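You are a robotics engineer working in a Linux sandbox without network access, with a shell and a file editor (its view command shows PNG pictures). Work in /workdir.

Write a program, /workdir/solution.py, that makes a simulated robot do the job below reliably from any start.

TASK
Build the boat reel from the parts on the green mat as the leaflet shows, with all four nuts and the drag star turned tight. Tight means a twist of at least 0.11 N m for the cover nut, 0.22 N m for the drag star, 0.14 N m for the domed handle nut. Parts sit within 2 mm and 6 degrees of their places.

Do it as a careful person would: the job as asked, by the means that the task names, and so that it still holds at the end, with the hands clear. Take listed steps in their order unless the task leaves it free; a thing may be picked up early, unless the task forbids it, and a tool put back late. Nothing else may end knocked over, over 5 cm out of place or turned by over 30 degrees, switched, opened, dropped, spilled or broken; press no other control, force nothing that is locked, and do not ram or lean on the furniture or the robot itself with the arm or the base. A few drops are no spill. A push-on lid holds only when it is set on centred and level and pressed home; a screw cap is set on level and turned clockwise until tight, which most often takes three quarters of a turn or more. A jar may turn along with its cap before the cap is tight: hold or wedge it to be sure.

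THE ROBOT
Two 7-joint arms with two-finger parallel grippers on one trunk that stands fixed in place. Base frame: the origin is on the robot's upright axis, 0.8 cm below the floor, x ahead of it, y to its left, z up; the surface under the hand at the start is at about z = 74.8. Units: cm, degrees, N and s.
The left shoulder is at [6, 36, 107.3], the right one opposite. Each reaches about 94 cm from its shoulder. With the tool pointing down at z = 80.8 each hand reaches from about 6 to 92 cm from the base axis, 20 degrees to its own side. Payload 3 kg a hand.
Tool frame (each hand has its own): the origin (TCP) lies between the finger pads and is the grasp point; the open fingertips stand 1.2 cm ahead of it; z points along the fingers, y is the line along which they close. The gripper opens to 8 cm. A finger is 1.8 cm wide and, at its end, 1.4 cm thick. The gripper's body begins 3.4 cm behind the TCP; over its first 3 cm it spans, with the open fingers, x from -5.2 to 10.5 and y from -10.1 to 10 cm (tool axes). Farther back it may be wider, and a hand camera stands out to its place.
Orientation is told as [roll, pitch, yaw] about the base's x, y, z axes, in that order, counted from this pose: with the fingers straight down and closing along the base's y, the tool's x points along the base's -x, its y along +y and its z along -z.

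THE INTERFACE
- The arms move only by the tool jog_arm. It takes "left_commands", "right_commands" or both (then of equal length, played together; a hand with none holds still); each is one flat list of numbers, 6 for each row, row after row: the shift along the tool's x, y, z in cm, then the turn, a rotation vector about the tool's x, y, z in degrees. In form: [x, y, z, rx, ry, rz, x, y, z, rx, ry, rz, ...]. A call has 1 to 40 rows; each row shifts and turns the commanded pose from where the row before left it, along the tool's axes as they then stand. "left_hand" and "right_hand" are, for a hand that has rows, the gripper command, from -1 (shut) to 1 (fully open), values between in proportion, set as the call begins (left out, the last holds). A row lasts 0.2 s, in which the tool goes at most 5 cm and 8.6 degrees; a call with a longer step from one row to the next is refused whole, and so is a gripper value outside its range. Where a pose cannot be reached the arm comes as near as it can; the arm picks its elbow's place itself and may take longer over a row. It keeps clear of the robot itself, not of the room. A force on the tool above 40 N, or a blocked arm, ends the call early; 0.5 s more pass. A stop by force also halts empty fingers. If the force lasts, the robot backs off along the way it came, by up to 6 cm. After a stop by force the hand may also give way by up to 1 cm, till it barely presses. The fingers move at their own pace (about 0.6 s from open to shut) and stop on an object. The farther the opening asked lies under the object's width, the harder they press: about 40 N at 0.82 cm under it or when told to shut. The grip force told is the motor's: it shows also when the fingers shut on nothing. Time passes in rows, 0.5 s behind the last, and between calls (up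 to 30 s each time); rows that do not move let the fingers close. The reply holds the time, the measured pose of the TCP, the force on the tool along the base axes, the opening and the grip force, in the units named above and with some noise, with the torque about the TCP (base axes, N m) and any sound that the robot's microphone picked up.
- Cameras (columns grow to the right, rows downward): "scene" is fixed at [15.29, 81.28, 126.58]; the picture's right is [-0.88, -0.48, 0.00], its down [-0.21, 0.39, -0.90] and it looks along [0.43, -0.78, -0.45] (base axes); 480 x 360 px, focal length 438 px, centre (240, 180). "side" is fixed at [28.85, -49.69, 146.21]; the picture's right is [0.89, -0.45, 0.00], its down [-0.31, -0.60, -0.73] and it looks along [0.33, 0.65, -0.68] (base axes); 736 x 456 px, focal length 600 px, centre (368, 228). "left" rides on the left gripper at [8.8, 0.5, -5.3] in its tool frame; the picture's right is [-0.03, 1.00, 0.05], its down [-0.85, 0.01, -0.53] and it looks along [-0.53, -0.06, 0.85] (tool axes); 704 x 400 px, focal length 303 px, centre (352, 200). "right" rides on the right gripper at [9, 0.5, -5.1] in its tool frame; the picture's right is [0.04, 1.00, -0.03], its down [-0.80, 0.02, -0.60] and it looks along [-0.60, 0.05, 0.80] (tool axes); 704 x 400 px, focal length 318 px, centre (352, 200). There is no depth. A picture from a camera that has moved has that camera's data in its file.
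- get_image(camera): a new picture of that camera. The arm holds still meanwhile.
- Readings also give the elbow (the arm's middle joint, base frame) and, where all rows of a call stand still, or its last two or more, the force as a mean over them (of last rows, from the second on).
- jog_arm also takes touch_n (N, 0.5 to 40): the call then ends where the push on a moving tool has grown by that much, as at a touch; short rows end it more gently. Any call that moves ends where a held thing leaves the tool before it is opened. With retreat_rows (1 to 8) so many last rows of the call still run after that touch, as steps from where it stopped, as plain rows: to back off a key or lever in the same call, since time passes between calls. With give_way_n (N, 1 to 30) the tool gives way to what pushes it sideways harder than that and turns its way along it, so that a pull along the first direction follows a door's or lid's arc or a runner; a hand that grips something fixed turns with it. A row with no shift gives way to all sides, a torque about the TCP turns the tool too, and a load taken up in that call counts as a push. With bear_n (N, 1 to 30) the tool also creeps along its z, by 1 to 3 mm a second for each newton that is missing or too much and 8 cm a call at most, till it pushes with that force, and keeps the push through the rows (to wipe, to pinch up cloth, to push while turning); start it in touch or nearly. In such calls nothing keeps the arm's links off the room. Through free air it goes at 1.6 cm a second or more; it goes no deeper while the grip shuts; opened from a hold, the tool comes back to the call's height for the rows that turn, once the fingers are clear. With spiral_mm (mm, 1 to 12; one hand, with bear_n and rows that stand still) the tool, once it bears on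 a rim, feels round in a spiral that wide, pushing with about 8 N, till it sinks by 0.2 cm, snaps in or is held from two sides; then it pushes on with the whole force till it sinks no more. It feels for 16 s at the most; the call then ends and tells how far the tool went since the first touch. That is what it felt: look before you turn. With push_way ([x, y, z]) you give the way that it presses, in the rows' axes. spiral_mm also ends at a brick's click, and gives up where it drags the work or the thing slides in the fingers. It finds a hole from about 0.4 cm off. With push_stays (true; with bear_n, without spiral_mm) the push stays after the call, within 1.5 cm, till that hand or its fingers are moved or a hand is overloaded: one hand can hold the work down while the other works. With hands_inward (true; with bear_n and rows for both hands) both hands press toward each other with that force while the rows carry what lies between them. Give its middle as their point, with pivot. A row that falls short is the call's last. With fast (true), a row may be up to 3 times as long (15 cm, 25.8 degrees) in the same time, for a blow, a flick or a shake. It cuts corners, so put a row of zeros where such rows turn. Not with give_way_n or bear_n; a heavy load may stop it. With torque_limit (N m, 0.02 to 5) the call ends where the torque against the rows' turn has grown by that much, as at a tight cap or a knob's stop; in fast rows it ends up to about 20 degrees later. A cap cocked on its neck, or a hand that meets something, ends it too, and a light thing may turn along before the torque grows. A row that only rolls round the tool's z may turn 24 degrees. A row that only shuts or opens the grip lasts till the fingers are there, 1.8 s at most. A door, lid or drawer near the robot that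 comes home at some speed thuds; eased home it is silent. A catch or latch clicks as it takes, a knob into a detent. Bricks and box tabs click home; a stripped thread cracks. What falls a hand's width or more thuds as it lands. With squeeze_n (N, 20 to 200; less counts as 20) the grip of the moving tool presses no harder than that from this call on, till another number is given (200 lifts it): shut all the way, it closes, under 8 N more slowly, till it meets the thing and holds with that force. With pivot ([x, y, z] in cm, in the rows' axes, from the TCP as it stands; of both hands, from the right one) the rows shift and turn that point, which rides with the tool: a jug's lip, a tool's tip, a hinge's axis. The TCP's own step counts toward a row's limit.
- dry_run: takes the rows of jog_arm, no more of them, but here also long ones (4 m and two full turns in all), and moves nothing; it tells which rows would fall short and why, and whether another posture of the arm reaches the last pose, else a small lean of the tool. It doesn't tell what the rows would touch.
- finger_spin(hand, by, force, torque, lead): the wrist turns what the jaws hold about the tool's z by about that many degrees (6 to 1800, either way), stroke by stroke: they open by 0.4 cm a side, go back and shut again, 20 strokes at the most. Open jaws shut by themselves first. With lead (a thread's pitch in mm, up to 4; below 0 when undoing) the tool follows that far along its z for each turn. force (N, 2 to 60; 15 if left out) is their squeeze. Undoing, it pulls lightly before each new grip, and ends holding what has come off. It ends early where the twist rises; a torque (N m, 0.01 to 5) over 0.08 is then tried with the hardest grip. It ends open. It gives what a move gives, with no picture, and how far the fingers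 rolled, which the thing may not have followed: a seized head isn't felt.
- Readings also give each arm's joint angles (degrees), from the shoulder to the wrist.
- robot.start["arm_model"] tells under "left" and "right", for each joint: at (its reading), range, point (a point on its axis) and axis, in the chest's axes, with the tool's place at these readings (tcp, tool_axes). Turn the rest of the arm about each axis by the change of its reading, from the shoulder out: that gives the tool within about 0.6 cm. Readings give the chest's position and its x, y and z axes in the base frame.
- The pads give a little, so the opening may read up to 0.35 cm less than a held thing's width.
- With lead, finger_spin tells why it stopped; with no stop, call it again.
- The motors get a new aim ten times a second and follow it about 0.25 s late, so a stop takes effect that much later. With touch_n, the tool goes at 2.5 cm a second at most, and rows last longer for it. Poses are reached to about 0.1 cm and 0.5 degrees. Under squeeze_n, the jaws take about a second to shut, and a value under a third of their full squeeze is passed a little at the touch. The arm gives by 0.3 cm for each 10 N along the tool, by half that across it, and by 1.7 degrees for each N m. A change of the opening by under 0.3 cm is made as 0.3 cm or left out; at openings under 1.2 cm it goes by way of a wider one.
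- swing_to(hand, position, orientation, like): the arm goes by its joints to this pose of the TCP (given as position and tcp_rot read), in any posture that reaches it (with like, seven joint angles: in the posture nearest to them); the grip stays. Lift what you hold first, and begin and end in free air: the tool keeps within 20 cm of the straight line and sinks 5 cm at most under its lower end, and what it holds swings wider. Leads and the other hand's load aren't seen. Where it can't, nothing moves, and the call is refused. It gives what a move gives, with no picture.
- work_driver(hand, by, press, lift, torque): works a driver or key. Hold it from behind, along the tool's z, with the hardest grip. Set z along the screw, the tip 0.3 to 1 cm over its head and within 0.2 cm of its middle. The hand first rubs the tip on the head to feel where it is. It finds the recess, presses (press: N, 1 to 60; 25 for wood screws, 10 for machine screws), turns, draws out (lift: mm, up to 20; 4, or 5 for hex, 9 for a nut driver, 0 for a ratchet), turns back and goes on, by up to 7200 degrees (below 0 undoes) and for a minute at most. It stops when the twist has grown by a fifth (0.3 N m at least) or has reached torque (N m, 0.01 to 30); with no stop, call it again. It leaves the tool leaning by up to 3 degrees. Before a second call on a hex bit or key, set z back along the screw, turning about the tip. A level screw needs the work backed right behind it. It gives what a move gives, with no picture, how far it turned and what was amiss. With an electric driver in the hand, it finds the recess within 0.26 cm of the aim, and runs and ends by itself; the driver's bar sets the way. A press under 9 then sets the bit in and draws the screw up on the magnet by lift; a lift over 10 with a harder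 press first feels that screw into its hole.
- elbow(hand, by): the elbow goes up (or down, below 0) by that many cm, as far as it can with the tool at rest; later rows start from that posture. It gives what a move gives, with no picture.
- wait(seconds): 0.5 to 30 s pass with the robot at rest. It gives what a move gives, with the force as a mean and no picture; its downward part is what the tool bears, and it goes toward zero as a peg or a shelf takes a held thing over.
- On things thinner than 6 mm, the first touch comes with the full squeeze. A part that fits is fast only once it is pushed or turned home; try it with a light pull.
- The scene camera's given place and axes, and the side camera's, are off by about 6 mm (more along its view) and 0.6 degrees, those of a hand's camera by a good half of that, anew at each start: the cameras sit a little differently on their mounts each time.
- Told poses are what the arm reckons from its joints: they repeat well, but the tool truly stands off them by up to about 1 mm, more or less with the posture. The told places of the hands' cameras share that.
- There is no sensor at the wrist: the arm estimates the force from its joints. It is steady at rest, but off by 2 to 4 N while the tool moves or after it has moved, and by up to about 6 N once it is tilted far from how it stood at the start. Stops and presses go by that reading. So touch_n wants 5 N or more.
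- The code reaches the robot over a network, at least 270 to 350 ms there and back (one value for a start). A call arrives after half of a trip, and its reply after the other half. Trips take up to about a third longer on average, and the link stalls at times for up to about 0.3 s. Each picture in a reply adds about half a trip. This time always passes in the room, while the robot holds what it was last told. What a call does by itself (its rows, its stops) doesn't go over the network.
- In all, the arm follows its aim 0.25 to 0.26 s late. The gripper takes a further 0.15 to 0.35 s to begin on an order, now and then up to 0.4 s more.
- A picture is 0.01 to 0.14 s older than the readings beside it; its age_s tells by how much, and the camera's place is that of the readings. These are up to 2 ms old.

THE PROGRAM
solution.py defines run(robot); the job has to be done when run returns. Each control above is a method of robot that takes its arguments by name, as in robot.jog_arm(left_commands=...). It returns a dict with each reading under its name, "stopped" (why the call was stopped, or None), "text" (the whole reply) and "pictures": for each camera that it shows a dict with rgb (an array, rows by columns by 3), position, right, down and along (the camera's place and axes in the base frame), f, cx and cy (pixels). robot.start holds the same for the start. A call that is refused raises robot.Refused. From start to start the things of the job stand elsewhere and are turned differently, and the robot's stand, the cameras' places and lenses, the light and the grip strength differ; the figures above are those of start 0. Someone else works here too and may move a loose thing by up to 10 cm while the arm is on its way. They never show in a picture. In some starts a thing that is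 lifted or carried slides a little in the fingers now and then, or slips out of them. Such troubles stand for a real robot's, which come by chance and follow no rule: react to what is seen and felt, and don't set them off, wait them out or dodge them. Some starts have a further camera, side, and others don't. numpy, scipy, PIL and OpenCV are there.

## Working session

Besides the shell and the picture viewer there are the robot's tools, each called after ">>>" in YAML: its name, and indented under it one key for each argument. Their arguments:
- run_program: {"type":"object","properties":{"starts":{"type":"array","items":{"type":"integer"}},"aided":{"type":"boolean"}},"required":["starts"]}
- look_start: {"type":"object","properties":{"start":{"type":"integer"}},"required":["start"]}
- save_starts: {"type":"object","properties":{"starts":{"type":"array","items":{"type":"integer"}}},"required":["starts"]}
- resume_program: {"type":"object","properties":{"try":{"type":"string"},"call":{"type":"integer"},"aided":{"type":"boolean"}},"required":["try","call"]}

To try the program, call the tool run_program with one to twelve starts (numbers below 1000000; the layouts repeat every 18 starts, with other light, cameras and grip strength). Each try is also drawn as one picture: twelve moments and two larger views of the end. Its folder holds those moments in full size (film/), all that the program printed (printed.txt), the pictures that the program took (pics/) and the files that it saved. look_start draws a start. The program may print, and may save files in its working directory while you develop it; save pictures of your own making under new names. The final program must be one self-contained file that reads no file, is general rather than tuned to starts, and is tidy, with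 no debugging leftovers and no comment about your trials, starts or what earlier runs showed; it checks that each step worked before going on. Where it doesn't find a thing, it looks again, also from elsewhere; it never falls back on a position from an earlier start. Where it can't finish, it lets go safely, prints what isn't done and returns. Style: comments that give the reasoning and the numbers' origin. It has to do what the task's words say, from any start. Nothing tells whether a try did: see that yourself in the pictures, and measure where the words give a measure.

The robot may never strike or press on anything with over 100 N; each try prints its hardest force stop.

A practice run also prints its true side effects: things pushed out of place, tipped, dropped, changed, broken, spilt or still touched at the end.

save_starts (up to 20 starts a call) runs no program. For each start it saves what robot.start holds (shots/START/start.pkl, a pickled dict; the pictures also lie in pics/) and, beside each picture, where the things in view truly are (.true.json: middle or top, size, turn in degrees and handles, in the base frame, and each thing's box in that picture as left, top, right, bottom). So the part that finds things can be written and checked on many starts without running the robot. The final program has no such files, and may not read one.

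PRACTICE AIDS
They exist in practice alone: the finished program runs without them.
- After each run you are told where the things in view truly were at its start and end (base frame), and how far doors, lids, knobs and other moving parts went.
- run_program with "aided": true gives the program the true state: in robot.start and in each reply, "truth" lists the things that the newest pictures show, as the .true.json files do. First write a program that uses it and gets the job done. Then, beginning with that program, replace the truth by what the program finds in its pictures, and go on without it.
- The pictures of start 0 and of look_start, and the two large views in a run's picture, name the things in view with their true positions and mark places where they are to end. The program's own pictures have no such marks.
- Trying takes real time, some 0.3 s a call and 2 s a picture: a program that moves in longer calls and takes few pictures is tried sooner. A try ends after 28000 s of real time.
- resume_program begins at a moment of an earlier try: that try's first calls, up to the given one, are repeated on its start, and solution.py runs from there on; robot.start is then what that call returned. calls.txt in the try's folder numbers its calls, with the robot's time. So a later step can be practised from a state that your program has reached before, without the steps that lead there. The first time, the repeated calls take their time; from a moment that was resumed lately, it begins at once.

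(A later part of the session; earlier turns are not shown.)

```bash
cd /workdir; cat src/70_plan.py src/80_skills.py
```

```text
# ---------------------------------------------------------------- choosing the grip

ENTER, LEAVE = 1.3, 0.8  # how much wider than the part the fingers are as they come and as they go
ANY_YAW = np.arange(2.5, 360, 5)


class Grip:
    """A hold at a yaw and a tilt of the hand. With `rake` the wide open hand comes down that far
    off along its closing line, so that one finger draws the part in, with the front of its pad."""

    def __init__(self, hold, scale, yaw, tilt, rake=0.0):
        self.hold, self.tilt, self.rake = hold, tilt, rake
        self.width = hold.width * scale
        self.opening = self.width + ENTER + 2 * abs(rake)
        self.under = TIP * math.cos(math.radians(tilt)) + 0.9 * abs(math.sin(math.radians(tilt)))  # fingertips' lowest edge
        short = TIP * math.sin(math.radians(tilt)) * heading(yaw) * bool(rake)
        self.pose = Pose(np.array([*hold.at, hold.tips]) * scale + self.under * UP + short, tool_axes(yaw, tilt))
        self.rest = Pose()  # how the part stands over the mat when it is let go there

    def tool_at(self, body, level):
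        """Where the open hand stands to take the body."""
        tool = body.pose * self.pose * Pose((0, self.rake, 0))
        return tool.moved(max(0, level + self.under - tool.p[2]) * UP)


class RightingGrip(Grip):
    """A grip across a part that has fallen over toward `way`. The hand goes from one tilt to another, which
    turns the part far enough to settle on its foot, or from its head onto its side."""

    def __init__(self, kind, body, level, way, tilt, end_tilt):
        hold = kind.holds[-1]
        super().__init__(hold, body.scale, 0, tilt)
        spot = body.point([*hold.at, (hold.tips + kind.height) / 2 - 0.1])
        spot[2] = max(spot[2] + 0.4, level + 0.1 + self.under)
        yaw = way + 180 * (end_tilt > tilt)
        self.pose = body.pose.inverse() * Pose(spot, tool_axes(yaw, tilt))
        rest = Pose(R=tool_axes(0, end_tilt) @ self.pose.R.T)
        tool = rest * self.pose
        points = np.vstack([body.at(rest).skin, tool(finger_points(self.width)), tool(HOUSING) - 0.8 * UP])
        self.rest = rest.moved(-points[:, 2].min() * UP)


class Move:
    """How a part is carried: by which arm, from which of its like poses, in which grip, and at which
    yaw against the frame it is set down. stroke: how far the hand can turn clockwise from there."""

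    def __init__(self, part, arm, body, grip, yaw, stroke, cost):
        self.part, self.arm, self.body, self.grip = part, arm, body, grip
        self.yaw, self.stroke, self.cost = yaw, stroke, cost
        self.gripped = False

    def tool_for(self, frame, z):
        """Where the hand has to stand for the held part's foot to be at that height over its place."""
        return self.part.pose_on(frame, self.yaw, z) * self.arm.load.pose.inverse()

    def height(self, frame):
        """The height of the held part's foot, in the frame's axes."""
        return frame.local((self.arm.pose * self.arm.load.pose).p)[2]


def pose_costs(bench, tool, openings, but):
    """For each arm, how unwelcome this pose of the hand is; infinite if it won't do."""
    strain = np.array([max(arm.strain(tool), arm.strain(tool.moved(8 * UP))) for arm in bench.arms])
    housing, fingers = tool(HOUSING), tool(np.vstack([finger_points(opening) for opening in spaced(*openings, 2.5)]))
    gap = min(bench.gap(np.vstack([housing, fingers]), but), housing[:, 2].min() - bench.level - 0.5)
    if gap < 0.12 or fingers[:, 2].min() < bench.level - 0.25:
        return strain + np.inf
    for i in np.flatnonzero((strain < np.inf) & (tool.tilt < 175)):
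        room = bench.wrist_gap(bench.arms[i], tool)
        strain[i] += 2 * max(0, FAR - room) ** 2 if room > 0.6 else np.inf
    # What is not bare mat may be a board or a neighbour's thing: better not to come down on it.
    low, tips = housing[housing[:, 2] < bench.level + 12], fingers[fingers[:, 2] < bench.level + 1.5]
    overhang = max(0, bench.ground.beyond(low).max() - 1) if len(low) else 0
    covered = (bench.ground.free(tips) < 0.3).mean() if len(tips) else 0
    hidden = max(0, 0.8 - bench.gap(tool(SIGHT), but))
    return strain + 2 * max(0, 1.5 - gap) ** 3 + 0.3 * overhang + 4 * math.sqrt(covered) + 6 * hidden


def stroke_options(bench, part, grip):
    """For each arm the (cost, yaw, stroke) of the longest free clockwise turn of a screwed part."""
    tools = [[part.pose_on(bench.frame, yaw, z) * grip.pose for z in (part.seat[2], part.thread.start)] for yaw in ANY_YAW]
    costs = np.array([np.max([pose_costs(bench, tool, (grip.width, grip.width + LEAVE), [part]) for tool in pair], axis=0)
                      for pair in tools])
    options = []
    for arm, own in zip(bench.arms, costs.T):
        clockwise = sorted(range(len(tools)), key=lambda i: -arm.side * arm.posture(tools[i][0])[2])
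        runs = [list(run) for free, run in itertools.groupby(clockwise, lambda i: own[i] < np.inf) if free]
        run = max(runs, key=len, default=[0])
        run = run[max(0, len(run) - 53) // 2:][:53]  # 260 degrees are enough
        stroke = 5 * (len(run) - 1)
        cost = 600 / stroke + abs(grip.tilt) / 3 if stroke >= 40 + (part.kind.period or 0) else np.inf
        options.append((cost, ANY_YAW[run[0]], stroke))
    return options


def endings(bench, part, grip, spot):
    """For each arm the best (cost, yaw, stroke) for setting the part down in this grip."""
    if spot is None and part.thread:
        return stroke_options(bench, part, grip)
    if spot is None:
        yaws = SEAT_YAWS.get(part.kind, ANY_YAW)
        poses = [part.pose_on(bench.frame, yaw, part.release(grip.hold.tips)) for yaw in yaws]
    else:  # the handle is laid pointing at the reel, so that the hand can later stand across it
        yaws = azimuth(bench.frame.local(spot)) + (np.array([0, 180]) if part.kind is HANDLE else ANY_YAW[::4])
        poses = [Pose(spot, bench.frame.pose.R @ about_z(yaw)) * grip.rest for yaw in yaws]
    costs = np.array([pose_costs(bench, pose * grip.pose, (grip.width, grip.width + LEAVE), [part]) for pose in poses])
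    return [(own.min(), yaws[own.argmin()], 0) for own in costs.T]


def grips(bench, part, aside):
    """(cost, grip, yaws of the part's like poses) for the ways to take it, the plainest first."""
    kind, scale, found = part.kind, part.body.scale, []
    if part.body.shape is kind.fallen:  # with its tips on the table, the hand can tilt from about -22 to 46 degrees
        ways = range(0, 360, 20) if part.body.pose.tilt > 170 else [azimuth(part.body.pose.R[:, 2])]
        tilts = [(-20, 54), (-14, 56), (46, -28), (-6, 60), (38, -30), (2, 66), (30, -34)]
        return [(2 * cost, RightingGrip(kind, part.body, bench.level, way, *pair), [0])
                for cost, pair in enumerate(tilts) for way in ways if aside]
    for hold in kind.holds if aside else kind.holds[:1]:
        if hold.closing or kind.period in (180, 360):
            likes, closing = range(0, 360, kind.period), hold.closing or range(0, 360, 10)
        else:  # a round part has a like pose for each way that the hand may come
            likes, closing = range(0, 360, kind.period or 10), [0]
        rake = (7.9 - ENTER - hold.width * scale) / 2
        rakes = (0, rake, -rake) if aside and kind.radius < 2 and not hold.sink else [0]
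        for tilt, yaw, rake in itertools.product((0, 6, -6, 12, -12, 18, -18, 24, 30, 38, 46), closing, rakes):
            # A tilt leaves less of the pads on the part; one below 0 also lowers the camera toward its level.
            cost = max(tilt / 12, -tilt / 6) ** 1.5 + 5 * bool(rake) + 2 * (hold is not kind.holds[0])
            if aside or tilt == 0 or kind is not BEARING:  # the bearing needs a straight push
                found.append((cost, Grip(hold, scale, yaw, tilt, rake), likes))
    return sorted(found, key=lambda f: f[0])


def plan(bench, part, spot=None):
    """The best Move that takes the part to its seat, or to a spot on the mat; None if there is none."""
    best, move = np.inf, None
    for grip_cost, grip, likes in grips(bench, part, spot is not None):
        ends = None
        for like in likes if grip_cost < best else ():
            body = part.body.at(part.body.pose * Pose(R=about_z(like)))
            tool = grip.tool_at(body, bench.level)
            costs = grip_cost + pose_costs(bench, tool, (grip.width, grip.opening), [part])
            costs += 3 * sum(abs(tool.R[:, 1] @ old.R[:, 1]) ** 4 + max(0, tool.R[:, 0] @ old.R[:, 0]) for old in part.blocked)
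            if costs.min() >= best or body.gap(tool(HOUSING)) < 0.3:
                continue
            ends = ends or endings(bench, part, grip, spot)
            for arm, cost, (end_cost, end_yaw, stroke) in zip(bench.arms, costs, ends):
                cost += end_cost + 0.5 * (arm is not bench.active)
                if cost < best:
                    best, move = cost, Move(part, arm, body, grip, end_yaw, stroke, cost)
    return move


def cost_ahead(bench, part, body):
    """What it will cost to fit the part from that pose, once the parts before it are on the reel."""
    future, index = copy.copy(bench), bench.parts.index(part)
    future.parts = [copy.copy(each) for each in bench.parts]
    for earlier in future.parts[:index]:
        earlier.body = earlier.seated(bench.frame, SEAT_YAWS.get(earlier.kind, ANY_YAW)[0])
    future.parts[index].body = body
    move = plan(future, future.parts[index])
    return move.cost if move else np.inf


def free_spots(bench, part):
    """Places on the bare mat with room for the part and the fingers, which both hands reach; the best first."""
    spots = []
    for spot in bench.ground.points[::8, ::8].reshape(-1, 3)[bench.ground.room[::8, ::8].ravel() > part.kind.radius + 1]:
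        room = min(bench.ground.free(spot), *(norm((body.skin - spot)[:, :2]).min() for body in bench.bodies([part])))
        reach = max(norm((spot - arm.shoulder)[:2]) for arm in bench.arms)
        if room > part.kind.radius + 1:
            near_frame = max(0, 15 - norm(spot - bench.frame.pose.p))
            spots.append((0.3 * max(0, reach - 72) + 0.3 * near_frame - min(room - part.kind.radius, 5), len(spots), spot))
    return [spot for *_, spot in sorted(spots)[:3]]


def in_the_way(bench, part):
    """A loose part that lies on this one or leans over it."""
    lifted = np.vstack([part.body.skin + rise * UP for rise in (0.5, 0.7, 0.9, 1.1, 1.5, 2.0)])
    return next((other for other in bench.parts if other is not part and other.body and not other.done
                 and other.body.gap(lifted) < -0.06 and other.body.middle[2] > part.body.middle[2] + 0.3), None)


# ---------------------------------------------------------------- taking and placing

TOUCH = 6  # N; the force reading is off by up to 4 N while the arm moves
# Where to try a part that does not go in at once: so far along the tool's x, which is the camera's
# line of sight and least well known. The bores have 0.03 cm of play. None stands for a spiral.
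TRIES = [0, 0.06, -0.06, None, 0.15, -0.15, 0.25, -0.25, 0, None]


def sighted(kind, body, views, others):
    """The loose part, fitted to the pictures taken on the way down to it. It has to show in the latest."""
    if len(views) > 1 and len(body.edges(views[-1], others)) < 0.5 * len(body.edges(views[-1])):
        views.pop()  # something stands between it and the camera
        return body
    if len(views) == 1:
        shifts = grid(1.0, 0.07)
    else:  # the earlier pictures leave open mainly how far along their line of sight it is
        shifts = np.outer(np.arange(-1, 1.01, 0.05) / (len(views) - 1) ** 2, unit(body.middle - views[0].pose.p))
    spins = np.arange(-15, 15, 3) if kind.period and len(views) == 1 else [0]
    body = scan([body.at(body.pose * Pose(R=about_z(spin))) for spin in spins], views, shifts, others)[1]
    body = refine(body, views, others, rise=0.2 * (len(views) > 1), lean=5 * (body.pose.tilt > 1), spin=kind.spin)
    score = likeness(kind, body, views[-1:], others)
    debug('sighted', kind, score, body)  #DBG
    if score < (0.35 if len(views) == 1 else 0.15):  # from close by, teeth and knurls blur a rim
        raise Lost('it is not where it was seen before')
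    return body


def check_way_up(bench, part, body, views):
    """From afar, a nut looks much the same on its foot and on its head; the close pictures tell."""
    spot, others = np.array([*body.middle[:2], bench.level]), bench.bodies([part])
    on_foot, on_head = (tilted_find(part.kind, [tilt], spot, views, bench.frame, others) for tilt in (0, 180))
    debug('candidates', part.kind, [on_foot, on_head])  #DBG
    faint = 0.12 * (part.kind is NUT)  # its collar hardly shows against its head
    best = on_head[1] if on_head[0] + faint > max(0.55, on_foot[0]) else on_foot[1]
    if best and best.shape is not body.shape:
        part.body = best
        raise Failed('it lies the other way up')


def take(bench, move):
    """Comes down on the part in stages, looking before each, grips it and lifts it off."""
    part, arm, grip, body = move.part, move.arm, move.grip, move.body
    debug('move', part, move)  #DBG
    bench.use(arm)
    bench.move, part.last_seen = move, body.pose.p
    kind, others, views = part.kind, bench.bodies([part]), []
    bench.travel(arm, grip.tool_at(body, bench.level).moved(9 * UP))
    arm.grip(grip.opening)
    away = UP if body.shape is kind.fallen else body.pose.R[:, 2]
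    for height, step in ((2.5, 1.0), (0, 0.3)):
        views.append(arm.look())
        body = sighted(kind, body, views, others)
        goal = grip.tool_at(body, bench.level).moved(height * away)
        arm.steer(goal, step, touch_n=TOUCH, rest=2)
        if norm(arm.pose.p - goal.p) > 0.35:
            part.blocked.append(goal)
            raise Failed('the hand met something on the way down to it')
    if grip.hold.sink and not arm.shift(-grip.hold.sink * away, 0.1, touch_n=TOUCH, rest=1):
        arm.shift(-0.1 * away)  # the tips have to bear on what it lies on, or they pass over it
    views.append(arm.look())
    body = sighted(kind, body, views, others)
    if kind in bench.fallen and 180 in FALLEN.get(kind, []) and abs(body.pose.R[2, 2]) > 0.9:
        check_way_up(bench, part, body, views)
    arm.grip(0)
    move.gripped = True
    if abs(arm.opening - grip.width + 0.05) > 0.35:
        raise Lost('the fingers did not close on it')
    # The pads have centred the part between them and set it square to them.
    view = arm.look()
    in_hand, middle = view.tool.inverse() * body.pose, grip.pose.p - 0.5 * away @ body.pose.R
    square = swing(in_hand.R[:, 2], unit(in_hand.R[:, 2] * (1, 0, 1))) @ in_hand.R
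    body = body.at(view.tool * Pose(in_hand(middle) * (1, 0, 1) - square @ middle, square))
    body = scan([body], [view], np.outer(np.arange(-0.5, 0.51, 0.05), unit(view.tool.R[:, 0] * (1, 1, 0))), others)[1]
    body = refine(body, [view], others, spin=kind.spin)
    arm.load, part.body = body.at(view.tool.inverse() * body.pose), None
    debug('gripped', kind, arm, view, body, grip)  #DBG
    arm.shift(2.5 * away, 0.7)
    arm.check_load()


def look_at_load(bench, move):
    """Takes a picture, and corrects the held part's pose if it has slid in the pads. One picture
    tells little about depth, so the slide is taken to be vertical."""
    arm, kind, others = move.arm, move.part.kind, bench.bodies()
    arm.check_load()
    view = arm.look()
    held = arm.load.at(view.tool * arm.load.pose)
    first = held  #DBG
    # Toothed parts may also turn: the star about the finger that lies between two of its arms.
    pivot = (-1.85 * held.scale * (kind is STAR), 0, 0)
    spun = [arm.load.pose * about(pivot, [0, 0, angle]) for angle in (range(-10, 11) if kind in (STAR, RATCHET) else [0])]
    slid = scan([held.at(view.tool * pose) for pose in spun], [view], np.outer(np.arange(-0.8, 0.5, 0.02), UP), others)[1]
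    if match(slid, [view], others) > max(0.3, match(held, [view], others) + 0.13):
        held = slid
    debug('held', kind, arm, view, first, held, others)  #DBG
    arm.load = held.at(view.tool.inverse() * held.pose)
    return view


def let_go(move):
    move.arm.grip(move.grip.width + LEAVE)
    move.arm.load = None
    move.arm.shift(2.5 * UP, 0.7, rest=1)


def put_down(bench, move):
    """Sets the held part down on a free place of the mat."""
    part, arm = move.part, move.arm
    options = [(*endings(bench, part, move.grip, spot)[bench.arms.index(arm)], spot) for spot in free_spots(bench, part)]
    cost, yaw, _, spot = min(options, key=lambda option: option[0], default=(np.inf, 0, 0, None))
    if cost == np.inf:
        raise Failed('there is no free place for it')
    pose = Pose(spot, bench.frame.pose.R @ about_z(yaw))
    bench.travel(arm, (pose * move.grip.rest * arm.load.pose.inverse()).moved(9 * UP))
    look_at_load(bench, move)
    for height, step in ((1.0, 1.0), (-0.3, 0.15)):
        arm.steer((pose * move.grip.rest * arm.load.pose.inverse()).moved(height * UP), step, touch_n=TOUCH)
    arm.check_load()
    if arm.load.shape is part.kind.fallen:  # give it room to settle, and look for it afterwards
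        arm.grip(move.grip.opening + 1)
        arm.load, part.last_seen = None, spot
        bench.fallen.add(part.kind)
        arm.shift(4 * UP, 0.7)
    else:
        part.body, part.blocked = arm.load.at(pose), []
        let_go(move)


def line_up(bench, move):
    """Brings the held part over its place. Returns the frame as measured from there, in the same
    pictures as the part, so that the errors of the arm and the camera cancel."""
    part, arm = move.part, move.arm
    bench.travel(arm, move.tool_for(bench.frame, max(part.entry + 5, 13.5)))
    views = [look_at_load(bench, move)]
    arm.steer(move.tool_for(bench.frame, part.entry + 1.3), 1.0, touch_n=8, rest=2)
    views.append(look_at_load(bench, move))
    if move.height(bench.frame) > part.entry + 1.7:
        raise Failed('something is in the way above its place')
    hiding = [arm.load.at(view.tool * arm.load.pose) for view in views]
    frame = refine(bench.frame, views, hiding, rise=0.1, spin=1, riders=[p.body for p in bench.parts if p.done])
    debug('frame', frame, bench.frame)  #DBG
    return frame


def feel_down(move, frame, offset, z):
    """Lowers the held part, that far off its measured place, to height z or till it touches."""
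    arm = move.arm
    aside = offset * unit(arm.pose.R[:, 0] * (1, 1, 0))
    # The joints' friction holds the hand off its aim by the way it last went, so that way is down.
    above = min(move.height(frame) + 0.3, move.part.entry + 0.5)
    poses = [arm.corrected(move.tool_for(frame, above + rise).moved(aside)) for rise in (0.4, 0.2, 0)]
    arm.follow(arm.between(arm.aim, poses[0]) + poses, rest=1)
    arm.steer(move.tool_for(frame, z).moved(aside), 0.13, touch_n=TOUCH, rest=1)


def insert(bench, move):
    """Feels the held part down to where it is let go, or to where its thread starts. Returns the
    frame as measured from there."""
    part, arm = move.part, move.arm
    tight = part.kind is BEARING  # it has to be pushed into its cup, and cocks unless it is wiggled
    for _ in range(2):
        frame = line_up(bench, move)
        goal = part.release((arm.load.pose.inverse().p[2] - move.grip.under) / frame.scale)
        in_the_air = not part.thread and goal > part.seat[2] + 0.1
        for offset in [0, None] if tight else TRIES:
            if offset is None:
                arm.spiral(*((20, 0.2) if tight else (10, 0.4)))
            else:
                feel_down(move, frame, offset, goal if in_the_air else goal - 0.45)
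            arm.check_load()
            debug('felt', part, arm, frame, offset, goal)  #DBG
            # A thread starts so little below the screw's tip that, after a spiral, only a turn will tell.
            if move.height(frame) < goal + SEATED * (2 if part.thread and offset is None else 1) and (offset is None or not tight):
                return frame
    raise Failed('it does not go into its place')


def press_home(move):
    """Presses on the part with the shut fingertips, harder than a tight seat takes (25 N)."""
    arm, above = move.arm, move.arm.aim
    arm.grip(0)
    arm.shift(-1.5 * UP, 0.5, touch_n=8, rest=1)
    arm.shift(-2.2 * UP, 0.1, touch_n=28)
    debug('pressed', (arm.pose.p - above.p))  #DBG
    arm.go(above, 0.7)
    arm.grip(move.grip.width + LEAVE)


def check_place(bench, move, frame):
    """Looks whether the part that was let go sits on its seat; in doubt, also from other sides."""
    part, arm = move.part, move.arm
    views = [arm.look()]
    arm.shift(7 * UP, rest=2)
    views.append(arm.look())
    score, rise, body = over_place(bench, part, frame, views)
    if part.kind is PINION:  # steel on steel hardly shows, but it was felt down to its seat
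        return
    if score < 0.3 or rise > SEATED:
        score, rise, body = look_at_place(bench, part)
    if score < 0.25:
        raise Lost('it is not in its place')
    if rise > SEATED:
        part.body = body
        raise Failed('it stands above its seat')


def place(bench, move):
    """Sets the held part in its place."""
    frame = insert(bench, move)
    move.part.body = move.part.seated(bench.frame, move.yaw)
    let_go(move)
    if move.part.kind is BEARING:
        press_home(move)
    check_place(bench, move, frame)
```

```bash
cd /workdir; cat src/85_screwing.py src/90_run.py; cat dev/hooks.py dev/full.py dev/b.sh dev/drop.py dev/d1.py
```

```text
# ---------------------------------------------------------------- screwing

class Screwing:
    """Turns a part down its thread in strokes of the wrist. Angles count clockwise from where a stroke begins."""

    def __init__(self, move, frame):
        self.move, self.part, self.arm = move, move.part, move.arm
        self.grasp = self.arm.load.pose.inverse()
        # A millimetre below the touch, the arm bears on the thread's start with about 3 N.
        self.foot = Pose((self.arm.pose * self.arm.load.pose).p - 0.1 * UP, frame.pose.R @ about_z(move.yaw))
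        self.length = (self.part.thread.start - self.part.seat[2]) / self.part.thread.pitch * 360
        self.angle = self.turned = 0.0

    def arc(self, end, lead=0.0, step=22):
        """Tool poses from the present angle to another, sinking by lead for each turn."""
        # A row may turn 24 degrees if it only rolls the tool, else 8.6.
        rolls = norm(self.grasp.p[:2]) + norm(self.grasp.R[:2, 2]) < 1e-6
        poses = [self.foot * Pose((self.angle - angle) / 360 * lead * UP, about_z(-angle)) * self.grasp
                 for angle in spaced(self.angle, end, step if rolls else min(step, 8))]
        return [self.arm.aim, *self.arm.between(self.arm.aim, poses[0]), *poses[1:]]  # the fingers move in the first row

    def stroke(self, end, step=22, **options):
        """Grips the part and turns it till the stroke ends or is stopped."""
        lead, before = self.part.thread.pitch * (self.turned < self.length), self.arm.pose.R
        self.arm.follow(self.arc(end, lead, step), opening=0, **options)
        by = wrap(-azimuth((self.arm.pose.R @ before.T)[:, 0]) - 140) + 140
        self.angle, self.turned = self.angle + by, self.turned + by
        self.foot.p[2] -= lead * by / 360
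        debug('  stroke', round(by), round(self.turned), options, 'w %.2f' % self.arm.opening)  #DBG

    def takes(self):
        """Turns the part one stroke and tries it with a light pull; if it comes away, turns back with it."""
        self.stroke(self.move.stroke)
        self.arm.check_load()
        low = self.arm.pose.p[2]
        if not self.arm.shift(0.6 * UP, 0.1, touch_n=TOUCH) and self.arm.pose.p[2] < low + 0.2:
            return True
        self.foot.p[2] += 0.6
        self.arm.follow(self.arc(0))
        return False

    def go_back(self):
        """Lets go and turns back as far as the part's shape allows."""
        grip, kind = self.move.grip, self.part.kind
        if self.arm.opening < 0.8:
            raise Lost('it is no longer between the fingers')
        # While it held the part, the hand was drawn onto the thread's axis along its closing line.
        across = self.arm.pose.R[:, 1]
        self.foot.p += 0.7 * across * (((self.arm.pose * self.grasp.inverse()).p - self.foot.p) @ across)
        self.arm.load, self.grasp = None, grip.pose
        back = (self.angle + 5) % kind.period - 5 if kind.period else 0.0
        self.arm.follow(self.arc(back), opening=2 * (kind.radius + norm(grip.hold.at)) + 0.7)
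        self.angle = back

    def stalls(self, twist):
        """Whether three slow tries to turn on are all stopped by that twist; a single stop may be noise."""
        if self.angle > self.move.stroke - 30:
            self.go_back()
        end = self.angle + 30
        for _ in range(3):
            self.stroke(end, 1.5, torque_limit=twist)
            if self.arm.opening < self.move.grip.width - 0.8:  # the star stood fast, and a pad went off its arm
                break
            if self.angle > end - 3:
                return False
        return True

    def tighten(self):
        """Runs the part down till it stalls. A stop by torque swings the wrist back, which loosens
        the part a little, so a plain turn comes last."""
        end, twist = self.move.stroke, self.part.thread.torque
        while self.turned < self.length + 2000:
            self.go_back()
            if self.part.kind is STAR:  # its twist grows by 0.02 N m a degree
                self.stroke(end, torque_limit=1.2 * twist)
                if self.angle < end - 3 and self.stalls(1.1 * twist):
                    self.stroke(self.angle + (9 if self.arm.opening > self.move.grip.width - 0.8 else 2), 1.5)
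                    return
            else:  # on a round nut the pads slip at 0.15 to 0.3 N m, by the grip's strength: tight, and harmless
                self.stroke(end)
                if self.turned > self.length + 360 and self.stalls(1.1 * twist):
                    self.go_back()
                    self.stroke(min(end, 110))
                    return
        raise Hopeless('it turns on without getting tight')


def screw_on(bench, move):
    """Starts the held part on its thread and turns it tight."""
    part = move.part
    for _ in range(4):
        frame = insert(bench, move)
        screwing = Screwing(move, frame)
        if screwing.takes():
            break
    else:
        raise Failed('its thread does not take')
    part.body = part.seated(bench.frame, move.yaw)
    screwing.tighten()
    part.body = part.seated(bench.frame, move.yaw - screwing.angle)
    let_go(move)
    try:
        check_place(bench, move, frame)
    except Failed as error:
        raise Hopeless('it is fast on its thread short of its seat') from error


# ---------------------------------------------------------------- the job

AWKWARD = 16  # a plain move costs up to about 12


def set_aside(bench, part, worth=lambda move, spot: True):
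    """Moves the part to a free place on the mat, if that can be done and is worth it."""
    for spot in free_spots(bench, part):
        move = plan(bench, part, spot)
        if move and worth(move, spot):
            take(bench, move)
            put_down(bench, move)
            return


def set_up(bench, part):
    """Finds the part if its place is not known, and stands it on its foot if it has fallen over."""
    for _ in range(5):  # from its head it goes by way of its side, and it may topple again
        if part.body is None:
            search_for(bench, part)
        if part.body.shape is part.kind.shape:
            return
        set_aside(bench, part)
        if part.body:
            break
    if part.body:
        part.body, part.last_seen = None, part.body.pose.p
    raise Failed('it cannot be set on its foot')


def make_room(bench, part):
    """Sets the part up, takes off what lies on it, and moves it if it stands where it will be hard to take."""
    set_up(bench, part)
    if part.done:
        return
    upper = in_the_way(bench, part)
    if upper:
        set_aside(bench, upper)
    cost = cost_ahead(bench, part, part.body)

    def easier(move, spot):
        moved = Body(part.kind.shape, Pose(spot, bench.frame.pose.R @ about_z(move.yaw)), part.body.scale)
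        return max(move.cost, cost_ahead(bench, part, moved)) + 4 < cost

    if cost > AWKWARD:
        set_aside(bench, part, easier)


def mount(bench, part):
    debug('checkpoint', bench, bench.parts.index(part))  #DBG
    make_room(bench, part)
    if part.done:  # it had slipped from the fingers right into its place
        return
    move = plan(bench, part)
    if move is None:
        part.body, part.last_seen = None, part.body.pose.p
        raise Failed('no hand can get at it')
    take(bench, move)
    (screw_on if part.thread else place)(bench, move)
    part.done = True


def note_loss(bench):
    """Forgets where the part of the move under way is."""
    part = bench.move.part
    if bench.move.gripped:
        bench.fallen.add(part.kind)
    else:
        bench.misses.append(part.body.middle)
    part.last_seen, part.body = (part.body or bench.move.arm).pose.p, None


def tidy_up(bench):
    """After a step that failed: puts down what is held, and lifts the hand clear."""
    move = bench.move
    if move and move.arm.load:
        put_down(bench, move)
    elif move and move.arm is bench.active:
        move.arm.grip(max(move.arm.opening, move.grip.width + LEAVE))
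        move.arm.shift(4 * UP, 1.0)
    bench.move = None


def persist(bench, step, *arguments, tries=6):
    """Tries a step several times."""
    for left in reversed(range(tries)):
        try:
            tidy_up(bench)
            step(bench, *arguments)
            bench.move = None
            return
        except (Failed, bench.robot.Refused) as error:
            debug('FAILED', error)  #DBG
            if isinstance(error, Lost):
                note_loss(bench)
            if isinstance(error, Hopeless) or not left:
                raise Failed(error) from error


def withdraw(bench):
    """Leaves the hands empty and clear of the work."""
    arm = bench.active
    with contextlib.suppress(Failed):
        persist(bench, tidy_up, tries=2)
    if arm.load:  # no better place was found: lower it where it is
        arm.shift((bench.level - arm.pose.p[2]) * UP, 0.4, touch_n=TOUCH)
        let_go(bench.move)
    with contextlib.suppress(Failed):
        persist(bench, Bench.park, arm, tries=2)


def run(robot):
    bench = Bench(robot)
    debug('bench', bench)  #DBG
    try:
        persist(bench, Bench.locate_frame, tries=2)
        persist(bench, take_stock, tries=2)
        for part in bench.parts:  # while the frame is bare, the hand gets nearest to it
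            if part.body:
                with contextlib.suppress(Failed):  # it is tried again when the part's turn comes
                    persist(bench, make_room, part, tries=3)
        for part in bench.parts:
            persist(bench, mount, part)
        print('The reel is built.')
    except Failed as error:
        print(f'Stopped: {error}. Not done:', ', '.join(part.kind.name for part in bench.parts if not part.done))
    if bench.active:
        withdraw(bench)

# ======== development hooks ========
import ctypes,resource
cv2.setNumThreads(1); LIBC=ctypes.CDLL('libc.so.6')
import pickle,time,os,sys,traceback,io,zlib,glob
np.set_printoptions(suppress=True,precision=2,linewidth=200)
LOG=[]; TRUTH={}; NCALL=[0]; VERBOSE=[False]; TAG=['']; CK={}; T0=time.time(); BB=[]
STD=('stops so far','time_s','left_','right_','chest','left joints','right joints','taken')
def extra(r): return [l for l in r['text'].split('\n') if not l.startswith(STD)]
class Spy:
    def __init__(s,robot): s._r=robot; s._a=None; s.start=robot.start; s.Refused=robot.Refused; s.note(robot.start)
    def note(s,r):
        if r.get('truth'):
            TRUTH['now']=r['truth']
    def __getattr__(s,n):
        def f(**k):
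            NCALL[0]+=1
            r=getattr(s._r,n)(**k); s.note(r); s.last=r
            a=k.get('hand') or (getattr(s,'_a',None) if n=='wait' else 'left' if 'left_commands' in k else 'right' if 'right_commands' in k else None)
            s._a=a or s._a
            if a and n not in ('dry_run','elbow'):
                o={x:y for x,y in k.items() if 'commands' not in x and x!='hand'}
                say(f'  [{NCALL[0]}]',n if n!='jog_arm' else '',a[0],{x:(round(y,2) if isinstance(y,float) else y) for x,y in o.items()} or '',r[a+'_position'],r[a+'_tcp_rot'],'F',r[a+'_force'],'T',r[a+'_ft_torque'],'w',r[a+'_gripper_width'],r[a+'_grip_force'],' | '.join(extra(r)).replace("the force on the tool changed by as much as was asked; the commanded pose now lies on the row's line, as far along as the tool got",'TOUCH'))
            return r
        return f
def say(*a):
    with open('dbg.txt','a') as f: print(*a,file=f)
    if VERBOSE[0]: print(*a)
def look(self):
    p=dict(self.picture()); v=View(p,self.camera,self.opening); v.id=len(LOG)
    by=[f.name for f in traceback.extract_stack()[-4:-1]]
    p.update(arm=self.name,p=v.tool.p,R=v.tool.R,w=self.opening,tag='survey' if 'survey' in by else by[-1]+' '+TAG[0],call=NCALL[0],truth=TRUTH.get('now'),by=by)
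    os.makedirs('views',exist_ok=True); cv2.imwrite('views/%d.png'%v.id,p['rgb']); p['rgb']=None; LOG.append(p); LIBC.malloc_trim(0)
    return v
Arm.look=look
TNAME={'bearing':'bearing','spool':'spool','bridge':'gear bridge','ratchet wheel':'ratchet','pinion':'pinion gear','drive gear':'brass drive gear','drag disc':'carbon','pressure plate':'pressure','gear cover':'gear cover','cover nut':'cover nut','spacer sleeve':'sleeve','drag star':'drag star','handle':'twin grip','handle nut':'domed'}
def true(k,p):
    T=[t for t in TRUTH.get('now',[]) if TNAME[k.name] in t['name']]
    return min(T,key=lambda t:norm(t['centre']-p)) if T else None
def vs(k,b,R=np.eye(3)):
    t=true(k,b.pose.p)
    return '' if not t else 'err %s t%d'%((np.r_[b.middle[:2],b.skin[:,2].min()]+(k is STAR)*.24*heading(t['yaw'])-(*t['centre'][:2],t['foot_top_z'][0]))@R,t['tilt'])
def named():
    N={}
    for n,v in list(globals().items()):
        if isinstance(v,(type,Kind,Shape)) and getattr(v,'__module__',None)==Kind.__module__: N[n]=v
        if isinstance(v,Kind): N[n+'.shape']=v.shape; N[n+'.fallen']=v.fallen; N.update({f'{n}.{i}':h for i,h in enumerate(v.holds)})
    return N
def dumps(x):
    ids={id(v):n for n,v in named().items()}
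    class P(pickle.Pickler):
        def persistent_id(s,o): return 'robot' if isinstance(o,Spy) else 'none' if isinstance(o,View) else ids.get(id(o))
    f=io.BytesIO(); P(f).dump(x); return zlib.compress(f.getvalue(),1)
def loads(d,robot):
    N=dict(named(),robot=robot,none=None)
    class U(pickle.Unpickler):
        def persistent_load(s,n): return N[n]
    return U(io.BytesIO(zlib.decompress(d))).load()
def resume(robot,n,call):
    d=open(f'/workdir/runs/{n[0]:03d}_start{n[1]}/ck/{call}','rb').read(); NCALL[0]=call; x=loads(d,robot); BB[:]=x[:1]; return x
def debug(w,*a):
    if w in('found','sighted'):
        k,sc,b=a; say(' ',w,len(LOG)-1,k.name,'%.2f'%sc,b.pose.p,'t%.0f'%b.pose.tilt,vs(k,b)); LOG[-1].setdefault('fit',[]).append((w,k.name,b.pose.p,b.pose.R,b.scale))
    elif w=='gripped':
        k,arm,v,b,g=a; say('  gripped',v.id,k.name,'%.2f'%match(b,[v]),'w %.2f'%(arm.opening-g.width),'load',arm.load.pose.p-g.pose.inverse().p,vs(k,b,v.tool.R)); LOG[-1].setdefault('fit',[]).append((w,k.name,b.pose.p,b.pose.R,b.scale))
    elif w=='held':
        k,arm,v,h,b,o=a; m0,m1=match(h,[v],o),match(b,[v],o)
        say(*(('  SLID',v.id,k.name,'%.2f %.2f'%(m0,m1),(b.pose.p-h.pose.p)@v.tool.R,(rotvec_of(b.pose.R@h.pose.R.T)@v.tool.R).round(1),'old',vs(k,h,v.tool.R),'new',vs(k,b,v.tool.R)) if b is not h else ('  held',v.id,k.name,'%.2f'%m0,vs(k,h,v.tool.R)))); LOG[-1].setdefault('fit',[]).append((w,k.name,b.pose.p,b.pose.R,b.scale))
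    elif w=='frame':
        f,g=a; say('  frame',f.pose.p-g.pose.p,'%.2f'%(f.pose.yaw-g.pose.yaw))
    elif w=='felt':
        p,arm,f,o,r=a; say('  felt',p.kind.name,o,f.local((arm.pose*arm.load.pose).p)-(*p.seat[:2],0),'to %.2f'%r,'w %.2f'%arm.opening)
    elif w=='placed':
        p,V,f=a; k=p.kind; b=f[2]; say('  placed',V[0].id,k.name,'%.2f rise %.2f lean %.1f'%(*f[:2],b.pose.tilt),vs(k,b))
        for v in V: LOG[v.id].setdefault('fit',[]).append((w,k.name,b.pose.p,b.pose.R,b.scale))
    elif w=='checkpoint':
        B,name,*more=a; BB[:]=[B]; os.makedirs('ck',exist_ok=True); open('ck/%d'%NCALL[0],'wb').write(dumps((B,*more))); dump(); say('CHECKPOINT',name,NCALL[0],'%ds cpu %ds %dMB'%(time.time()-T0,time.process_time(),resource.getrusage(0).ru_maxrss/1024))
    elif w=='move':
        p,m=a; TAG[0]=p.kind.name; say('MOVE',p.kind.name,m and (m.arm.name,'cost %.1f tilt %d rake %.1f yaw %d stroke %d'%(m.cost,m.grip.tilt,m.grip.rake,m.yaw,m.stroke)))
    else: say(w,*a)
def dump():
    pickle.dump(LOG,open('log.pkl','wb'))
    for B in BB: pickle.dump(dict(arms={a.name:dict(error=np.r_[a.camera.correction.p,rotvec_of(a.camera.correction.R)],frame=a.frame and (a.frame.pose.p,a.frame.pose.R,a.frame.scale),more=dict(white=a.camera.white)) for a in B.arms},truth=B.robot.start.get('truth')),open('state.pkl','wb'))
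_d0=debug
def debug(w,*a):
    if w=='candidates':
        F=sorted([f for f in a[1] if f[1]],key=lambda f:-f[0])[:5]; say('  cand',a[0].name,*['%.2f %s t%d lo%.1f;'%(s,b.middle[:2].round(1),b.pose.tilt,b.skin[:,2].min()-BB[0].level) for s,b in F])
    else: _d0(w,*a)
_run=run; _debug=debug
def debug(w,*a):
    if w=='bench': BB[:]=a
    elif w=='tight': pass
    else:
        if w=='FAILED': print('FAILED',TAG[0],*a)
        _debug(w,*a)
def run(robot):
    try: _run(Spy(robot))
    finally: dump()
#!/bin/bash
cd /workdir; cat src/*.py dev/hooks.py "${@/#/dev/}" > solution.py; python3 -m py_compile solution.py; date
def truth_of(part,arm,others):
    arm.picture(); T=[t for t in TRUTH['now'] if TNAME[part.kind.name] in t['name'] and all(norm(np.array(t['centre'])-o)>.6 for o in others)]
    return '%s t%d'%(np.round(np.array(T[0]['centre'])-(0,0,BB[0].level),1),T[0]['tilt']) if T else '?'
def drop(B,part,h,tilt):
    make_room(B,part)
    for spot in free_spots(B,part):
        move=plan(B,part,spot)
        if move: break
    else: raise Failed('no plan')
    take(B,move); arm=move.arm
    best=min((pose_costs(B,Pose(spot+(h+2.5)*UP,tool_axes(y,tilt)),(2,5),[part])[B.arms.index(arm)],y) for y in range(0,360,20))
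    if best[0]==np.inf: raise Failed('no drop pose')
    goal=Pose(spot,tool_axes(best[1],tilt)); goal=goal.moved((max(B.level-goal(arm.load.skin)[:,2].min(),2.5)+h)*UP)
    B.travel(arm,goal.moved(max(0,9-h)*UP)); arm.go(goal,1,touch_n=6)
    arm.grip(min(8,move.grip.width+2)); arm.load=None; note_loss(B); tidy_up(B)
def recover(B,part):
    debug('checkpoint',B,B.parts.index(part))
    make_room(B,part); move=plan(B,part) if part.kind in (DISC,RATCHET,SPOOL,BRIDGE) else None
    if move: take(B,move); put_down(B,move)
    elif cost_ahead(B,part,part.body)==np.inf: part.body,part.last_seen=None,part.body.pose.p; raise Failed('no hand')
def run(robot):
    robot=Spy(robot); B=Bench(robot); BB[:]=[B]; rng=np.random.default_rng(int(abs(robot.start['left_position'][0])*100))
    try:
        persist(B,Bench.locate_frame); persist(B,take_stock)
        for kind,h,tilt in DROPS(rng):
            part=min((p for p in B.parts if p.kind is kind and p.body),key=lambda p:p.body.pose.p[0],default=None)
            if not part: continue
            others=[p.body.middle for p in B.parts if p.kind is kind and p is not part and p.body]
            try: persist(B,drop,part,h,tilt,tries=2)
            except Failed as e: print('no drop',kind.name,e); continue
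            n=NCALL[0]; a=truth_of(part,B.active,others); say('DROPPED',kind.name,a)
            try: persist(B,recover,part,tries=4); res='ok'
            except Failed as e: res='GAVE UP'; part.body=None
            print('==',kind.name,'h%d t%d'%(h,tilt),a,'->',res,truth_of(part,B.active,others),'calls',n,NCALL[0])
    finally: dump()
def DROPS(rng):
    small=[(k,rng.choice([1,3,6]),rng.uniform(30,60)) for k in (NUT,CAP,SLEEVE,PINION,BEARING)]
    flat=[(k,rng.choice([5,12]),rng.uniform(0,25)) for k in (PLATE,DISC,RATCHET,STAR,HANDLE,SPOOL,BRIDGE)]
    return [flat[i] for i in rng.permutation(7)[:2]]+[small[i] for i in rng.permutation(5)[:3]]
```

```bash
cd /workdir; cat dev/fal.py dev/t_fal.py dev/lib.py dev/ck.py dev/ed.py dev/d.sh; ls -la /tmp/fal.pkl; diff src_v3/37_finding.py src/37_finding.py; df -h /workdir | tail -1; du -sh runs
```

```text
# list look_round view triples that show a part which fell, with truth
from show import *
import os,re
def cases(runs):
    out=[]
    for d in sorted(sum((glob.glob('/workdir/runs/%03d_start*'%r) for r in runs),[])):
        r=tuple(map(int,re.findall(r'(\d+)_start(\d+)',d)[0])); L=logof(r); T0=L[0]['truth']; seen=set()
        i=0
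        while i<len(L)-2:
            if 'look_round' in L[i]['by'] and 'look_round' in L[i+2]['by']:
                c=np.mean([L[j]['position'] for j in (i,i+1,i+2)],0)
                for t in L[i+2]['truth']:
                    k=[k for k in ALLK if TNAME[k.name] in t['name']]
                    if k and norm((c-t['centre'])[:2])<11 and all(norm(np.subtract(t['centre'],u['centre']))>.5 for u in T0):
                        key=(k[0].name,*np.round(t['centre'][:2]))
                        if key not in seen and 50<t['centre'][2]<min(u['centre'][2] for u in T0)+3.6: seen.add(key); out.append((r,[i,i+1,i+2],k[0].name,t['centre'],t['tilt']))
                i+=3
            else: i+=1
    return out
if __name__=='__main__':
    C=cases(eval(sys.argv[1])); pickle.dump(C,open('/tmp/fal.pkl','wb')); print(len(C),[(c[0][1],c[1][0],c[2],int(c[4])) for c in C])
from show import *
import time
C=pickle.load(open('/tmp/fal.pkl','rb'))
def go(c):
    r,ids,n,c,t=c; k=K[n]; V,S=pick(r,ids); f=frame_of(S,V[0]); t0=time.time()
    F=tilted_finds(k,np.array([c[0]+.3,c[1]-.3,f.pose.p[2]]),V,f,[f]); E=[evidence(k,b,V,[f]) for s,b in F]; b=F[int(np.argmax(E))][1]
    d=abs(b.pose.tilt-t); ok=(d<12 or (180 not in k.falls and d>168)) and norm((b.middle-c)[:2])<.5
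    print('ok ' if ok else 'BAD',r[1],ids[0],n,int(t),*['t%d %.2f e%d z%.1f;'%(b.pose.tilt,s,e,b.skin[:,2].min()-f.pose.p[2]) for (s,b),e in zip(F,E)],'%ds'%(time.time()-t0),flush=True)
    return [draw(v,[b],230) for v in V] if t>10 else []
from multiprocessing import Pool
cv2.setNumThreads(1)
with Pool(2) as p: R=p.map(go,[c for c in C if K[c[2]].falls and eval(sys.argv[1])],1)
sv('a',sum(R,[]),6)
import glob,sys
for f in sorted(glob.glob('/workdir/src/*.py')): exec(compile(open(f).read(),f,'exec'))
from vw import sv,zoom,load
def mkviews(L,cams=None):
    cams={} if cams is None else cams
    out=[]
    for p in L:
        if p['arm'] not in cams: cams[p['arm']]=Camera(Pose(p['p'],p['R']).inverse()*told_pose(p))
        out.append(View(p,cams[p['arm']],p['w']))
    return out,cams
def draw(view,bodies,size=500,pad=12,g=0.8,others=()):
    rows=[(b,b.edges(view,[o for o in bodies if o is not b]+list(others))) for b in bodies]
    uv=np.vstack([view.trace(b,r)[0] for b,r in rows])
    if not len(uv): return np.zeros((size,size,3),'u1')
    lo,hi=uv.min(0)-pad,uv.max(0)+pad; w=int(max(hi-lo)); c=((lo+hi-w)/2).astype(int); s=size/w
    im=zoom(view.rgb,c[0],c[1],w,w,s,g,False)
    for q in (uv-c+.5)*s-.5: cv2.circle(im,tuple(np.rint(q*4).astype(int)),5,(255,0,60),-1,cv2.LINE_AA,2)
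    return im
def adjust_shape(scene, spread, reaches=(3,2.5,2,1.5,1.5,1.5)):
    spread = np.asarray(spread, float); x=np.zeros(len(spread))
    def allrows(v,b): return np.vstack([e for s in b.shape for e in s.edges(b.local(v.pose.p))])
    for reach in reaches:
        found=[]
        for v,b,others in scene(x):
            rows=allrows(v,b); P=b.point(rows[:,:3]); m=v.shows(P)
            for o in (b,*others): m&=~o.hides(P,v.pose.p)
            uv,n=v.trace(b,rows[m]); found.append((m,n,*v.nearest_edges(uv,n,rows[m,6],reach),rows))
        def across(y):
            o=[]
            for (v,b,_),f in zip(scene(y),found):
                r=allrows(v,b); r=r if len(r)==len(f[0]) else f[4]
                o.append((v.project(b.point(r[f[0],:3]))*f[1]).sum(1))
            return np.concatenate(o)
        here=across(x); J=np.array([(across(x+1e-5*e)-here)/1e-5 for e in np.eye(len(x))]).T
        off=np.concatenate([f[2] for f in found]); st=np.concatenate([f[3] for f in found]); step=np.zeros(len(x))
        for width in np.geomspace(reach,max(.4,reach/5),6):
            w=st/(1+((off-J@step)/width)**2)**2/.25; N=J.T@(J*w[:,None])+np.diag(spread**-2.)
            step=np.linalg.solve(N,J.T@(w*off)-x/spread**2)
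        x=x+step
    return x,np.linalg.inv(N)
def measure(name,fn,D,p,yaw,s,views,sp=.1,freez=1e-4):
    K=list(D)
    def body(x): return Body(fn({k:D[k]+v for k,v in zip(K,x[4:])}),Pose(np.array(p)+x[:3],about_z(yaw+x[3])),s)
    b=body(np.zeros(4+len(K))); views=[v for v in views if len(b.edges(v))>15]
    x,C=adjust_shape(lambda x:(lambda b:[(v,b,()) for v in views])(body(x)),[1,1,freez,3]+[2 if k.startswith('a_') else sp for k in K])
    b=body(x); print(name,len(views),b.pose.p,round(b.pose.yaw,2),'match %.2f'%match(b,views),{k:round(float(D[k]+v),3) for k,v in zip(K,x[4:])})
    views.sort(key=lambda v:-len(b.edges(v))/norm(v.pose.p-b.pose.p)**2)
    return b,views
def runviews(r):
    L=load(r); S=load(r,'state.pkl'); V,c=mkviews(L)
    for k in c: e=S['arms'][k]['error']; c[k].correction=Pose(e[:3],turn(e[3:])); vars(c[k]).update(S['arms'][k].get('more',{}))
    for i,(v,p) in enumerate(zip(V,L)): v.tag=p['tag']; v.log=p; v.id=i
    return V,S
TNAME={'bearing':'bearing','spool':'spool','bridge':'gear bridge','ratchet wheel':'ratchet','pinion':'pinion gear','drive gear':'brass drive gear','drag disc':'carbon','pressure plate':'pressure','gear cover':'gear cover','cover nut':'cover nut','spacer sleeve':'sleeve','drag star':'drag star','handle':'twin grip','handle nut':'domed'}
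ALLK=[BEARING,SPOOL,BRIDGE,RATCHET,PINION,GEAR,DISC,PLATE,COVER,NUT,SLEEVE,STAR,HANDLE,CAP]
SURVEYS=[(16,s) for s in range(18,27)]+[(9,9),(9,13),(9,2),(9,6)]
class FakeRobot:
    Refused=Exception
    def __init__(s,n):
        import tr; s.start=tr.start(n)
def bench_of(r):
    V,S=runviews(r); B=Bench(FakeRobot(r[1] if r[1]<36 else r[1]%18))
    for a in B.arms:
        W=[v for v in V if v.log['arm']==a.name]; a.camera=W[0].camera; f=S['arms'][a.name]['frame']; B.frame=a.frame=Body(FRAME,Pose(*f[:2]),f[2]); a.cal=W[1:6]
    return B,V,S
def true_bodies(T,s,dz=.06):
    return [(k,Body(k.shape,Pose([*t['centre'][:2],t['foot_top_z'][0]+dz],about_z(t['yaw']+(90 if k in (BRIDGE,COVER) else 0))),s),t) for k in ALLK for t in T if TNAME[k.name] in t['name']]
import pickle
def logof(r): return pickle.load(open(f"/workdir/runs/{r[0]:03d}_start{r[1]}/log.pkl","rb"))
def pick(r,ids):
    L=pickle.load(open(f'/workdir/runs/{r[0]:03d}_start{r[1]}/log.pkl','rb')); S=load(r,'state.pkl'); L2=[]
    for i in ids: p=dict(L[i]); p['rgb']=cv2.imread(f'/workdir/runs/{r[0]:03d}_start{r[1]}/views/{i}.png'); L2.append(p)
    V,c=mkviews(L2)
    for k in c: e=S['arms'][k]['error']; c[k].correction=Pose(e[:3],turn(e[3:])); vars(c[k]).update(S['arms'][k].get('more',{}))
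    for i,v,p in zip(ids,V,L2): v.tag=p['tag']; v.log=p; v.id=i
    return V,S
from show import *
exec(open('/workdir/dev/hooks.py').read())
def say(*a): print(*a)
_d1=debug
def debug(w,*a):
    if w=='found': print('found',a[0].name,'%.2f'%a[1],a[2].middle,'t%d'%a[2].pose.tilt)
    if w=='candidates': _d1(w,*a)
def ck(r,call):
    B=resume(FakeRobot(r[1]%18),r,call)[0]
    if not hasattr(B,'fallen'): B.fallen=set(); B.misses=[]; B.ground.changed=B.ground.green*0
    return B
import lib; lib.debug=debug
def sub(f,a,b,n=1):
    p=f if '/' in f else '/workdir/src/'+f; s=open(p).read(); assert s.count(a)>=1,(f,a); assert n==0 or s.count(a)==n,(f,a,s.count(a)); open(p,'w').write(s.replace(a,b))

def cut(f,a,b,new):
    p='/workdir/src/'+f; s=open(p).read(); i=s.index(a); j=s.index(b,i) if b else len(s); open(p,'w').write(s[:i]+new+s[j:])
#!/bin/bash
# d.sh run start from to [width]
sed -n "/$3/,/$4/{p;/$4/q}" /workdir/runs/$(printf %03d $1)_start$2/dbg.txt | sed 's/  */ /g;s/stopped in row/row/;s/(\(right\|left\) hand)//;s/T \[[^]]*\]//;s/; the commanded pose is now the measured one//;s/, /,/g' | cut -c1-${5:-170}
-rw-r--r-- 1 agent agent 3314 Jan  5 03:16 /tmp/fal.pkl
162,166c162,169
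<     edges = np.mean([side_match(body, view, others) for view in views]) if body.pose.tilt > 30 else match(body, views, others)
<     if body.shape is kind.fallen:  # all that is known of its side's colour is that it is not the mat's
<         return edges - 0.3 * np.mean([view.unlike(body.middle, 'mat') < 2 for view in views])
<     unlike = np.concatenate([view.unlike(view.visible(body.point(kind.paint), [body, *others]), kind.colour)
<                              for view in views])
---
>     sideways = 30 < body.pose.tilt < 150
>     edges = np.mean([side_match(body, view, others) for view in views]) if sideways else match(body, views, others)
>     if body.shape is kind.fallen:  # its sides are darker than its top, and mirror the mat; the bearing's are steel
>         colour = 'gold' if kind.colour == 'gold' else 'steel'
>         unlike = np.concatenate([view.unlike(view.visible(body.skin, others), colour, [2, 2, 9]) for view in views])
>     else:
>         unlike = np.concatenate([view.unlike(view.visible(body.point(kind.paint), [body, *others]), kind.colour)
>                                  for view in views])
169,170c172,182
<     too_steep = max(0, body.pose.tilt - 40) / 50
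<     return edges / sharpness - np.clip(0.08 * (off_colour - 2.5), 0, 0.5) - too_steep
---
>     return edges / sharpness - np.clip(0.08 * (off_colour - 2.5), 0, 0.5)
> 
> 
> def evidence(kind, body, views, others):
>     """How much of the pictures' edges the part explains in this pose, less what it wrongly foretells. Unlike
>     the likeness, this tells whether a nut stands on its foot or on its head."""
>     whole, total = Body(kind.fallen, body.pose, body.scale), 0.0
>     for view in views:
>         own = refine(whole, [view], others, reaches=(1.5,))
>         total += (view.agreement(*view.trace(own, own.edges(view, others)), 0.6) - 0.25).sum()
>     return total
179a192,198
> def fitted(kind, body, views, others, rise, lean, **options):
>     """Fits a loose part to the views. On its side it has one tilt to rest at, and can only swivel."""
>     if body.shape is kind.fallen and body.pose.tilt < 150:
>         return refine(body, views, others, rise, swivel=10, **options)
>     return refine(body, views, others, rise, lean, kind.spin, **options)
> 
> 
182c201
<     body = refine(body, views, others, rise=0.3, lean=lean, spin=kind.spin)
---
>     body = fitted(kind, body, views, others, 0.3, lean)
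214,226c233,250
< def tilted_find(kind, tilts, spot, views, frame, others):
<     """(likeness, body) of the part as it would lie near the spot at one of these tilts."""
<     views = nearest_views(views, spot + grid(1, 1, [1]), [frame, *others], 4)
<     if not views:
<         return 0.0, None
<     bodies = []
<     for tilt, spin in itertools.product(tilts, kind.turns(max(12, (kind.period or 0) / 12))):
<         for way in np.linspace(0, 360, int(1 + 26 * math.sin(math.radians(tilt))), endpoint=False):
<             body = Body(kind.shape if tilt < 45 else kind.fallen, Pose(R=turn(heading(way) * tilt) @ spin), frame.scale)
<             bodies.append(body.at(body.pose.moved(spot - (*body.middle[:2], body.skin[:, 2].min()))))
<     reach = 0.7 + 0.5 * kind.radius
<     body = scan(bodies, views, grid(reach, reach / 9, (0.1, 0.5, 1.0)), others, 1.5)[1]
<     return examined(kind, refine(body, views, others, 0.3, 10, kind.spin, reaches=(5, 4)), views, others, 10)
---
> def tilted_finds(kind, spot, views, frame, others):
>     """(likeness, body) of the part near the spot: standing or leaning, and in each of its fallen poses."""
>     views, finds = nearest_views(views, spot + grid(1, 1, [1]), [frame, *others], 4), []
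>     wide = kind.radius > 1.2  # a small part does not stay leaning on another
>     poses = [(kind.shape, (0, 20, 40) if wide else [0])] + [(kind.fallen, [tilt]) for tilt in kind.falls]
>     for shape, tilts in poses if views else ():
>         bodies = []
>         for tilt in tilts:
>             ways = np.linspace(0, 360, int(1 + (24 + 4 * kind.radius) * math.sin(math.radians(tilt))), endpoint=False)
>             for way, spin in itertools.product(ways, kind.turns(min(30, (kind.period or 6) / 6, 70 / kind.radius))):
>                 body = Body(shape, Pose(R=about_z(way) @ turn([tilt, 0, 0]) @ spin), frame.scale)
>                 if not 80 < tilt < 100 or abs(body.pose.R[2, 0]) < 0.01:  # on its side, the handle lies along the table
>                     bodies.append(body.at(body.pose.moved(spot - (*body.middle[:2], body.skin[:, 2].min()))))
>         reach, lean = 0.7 + 0.5 * kind.radius, 10 if wide else 0
>         body = scan(bodies, views, grid(reach, reach / 9, (0, 0.5, 1.1)), others, 1.5)[1]
>         finds.append(examined(kind, fitted(kind, body, views, others, 0.3, lean, reaches=(5, 4)), views, others, lean))
>     return finds
> 
/dev/vda        252G  7.7G   74G  10% /
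5.9G	runs
```

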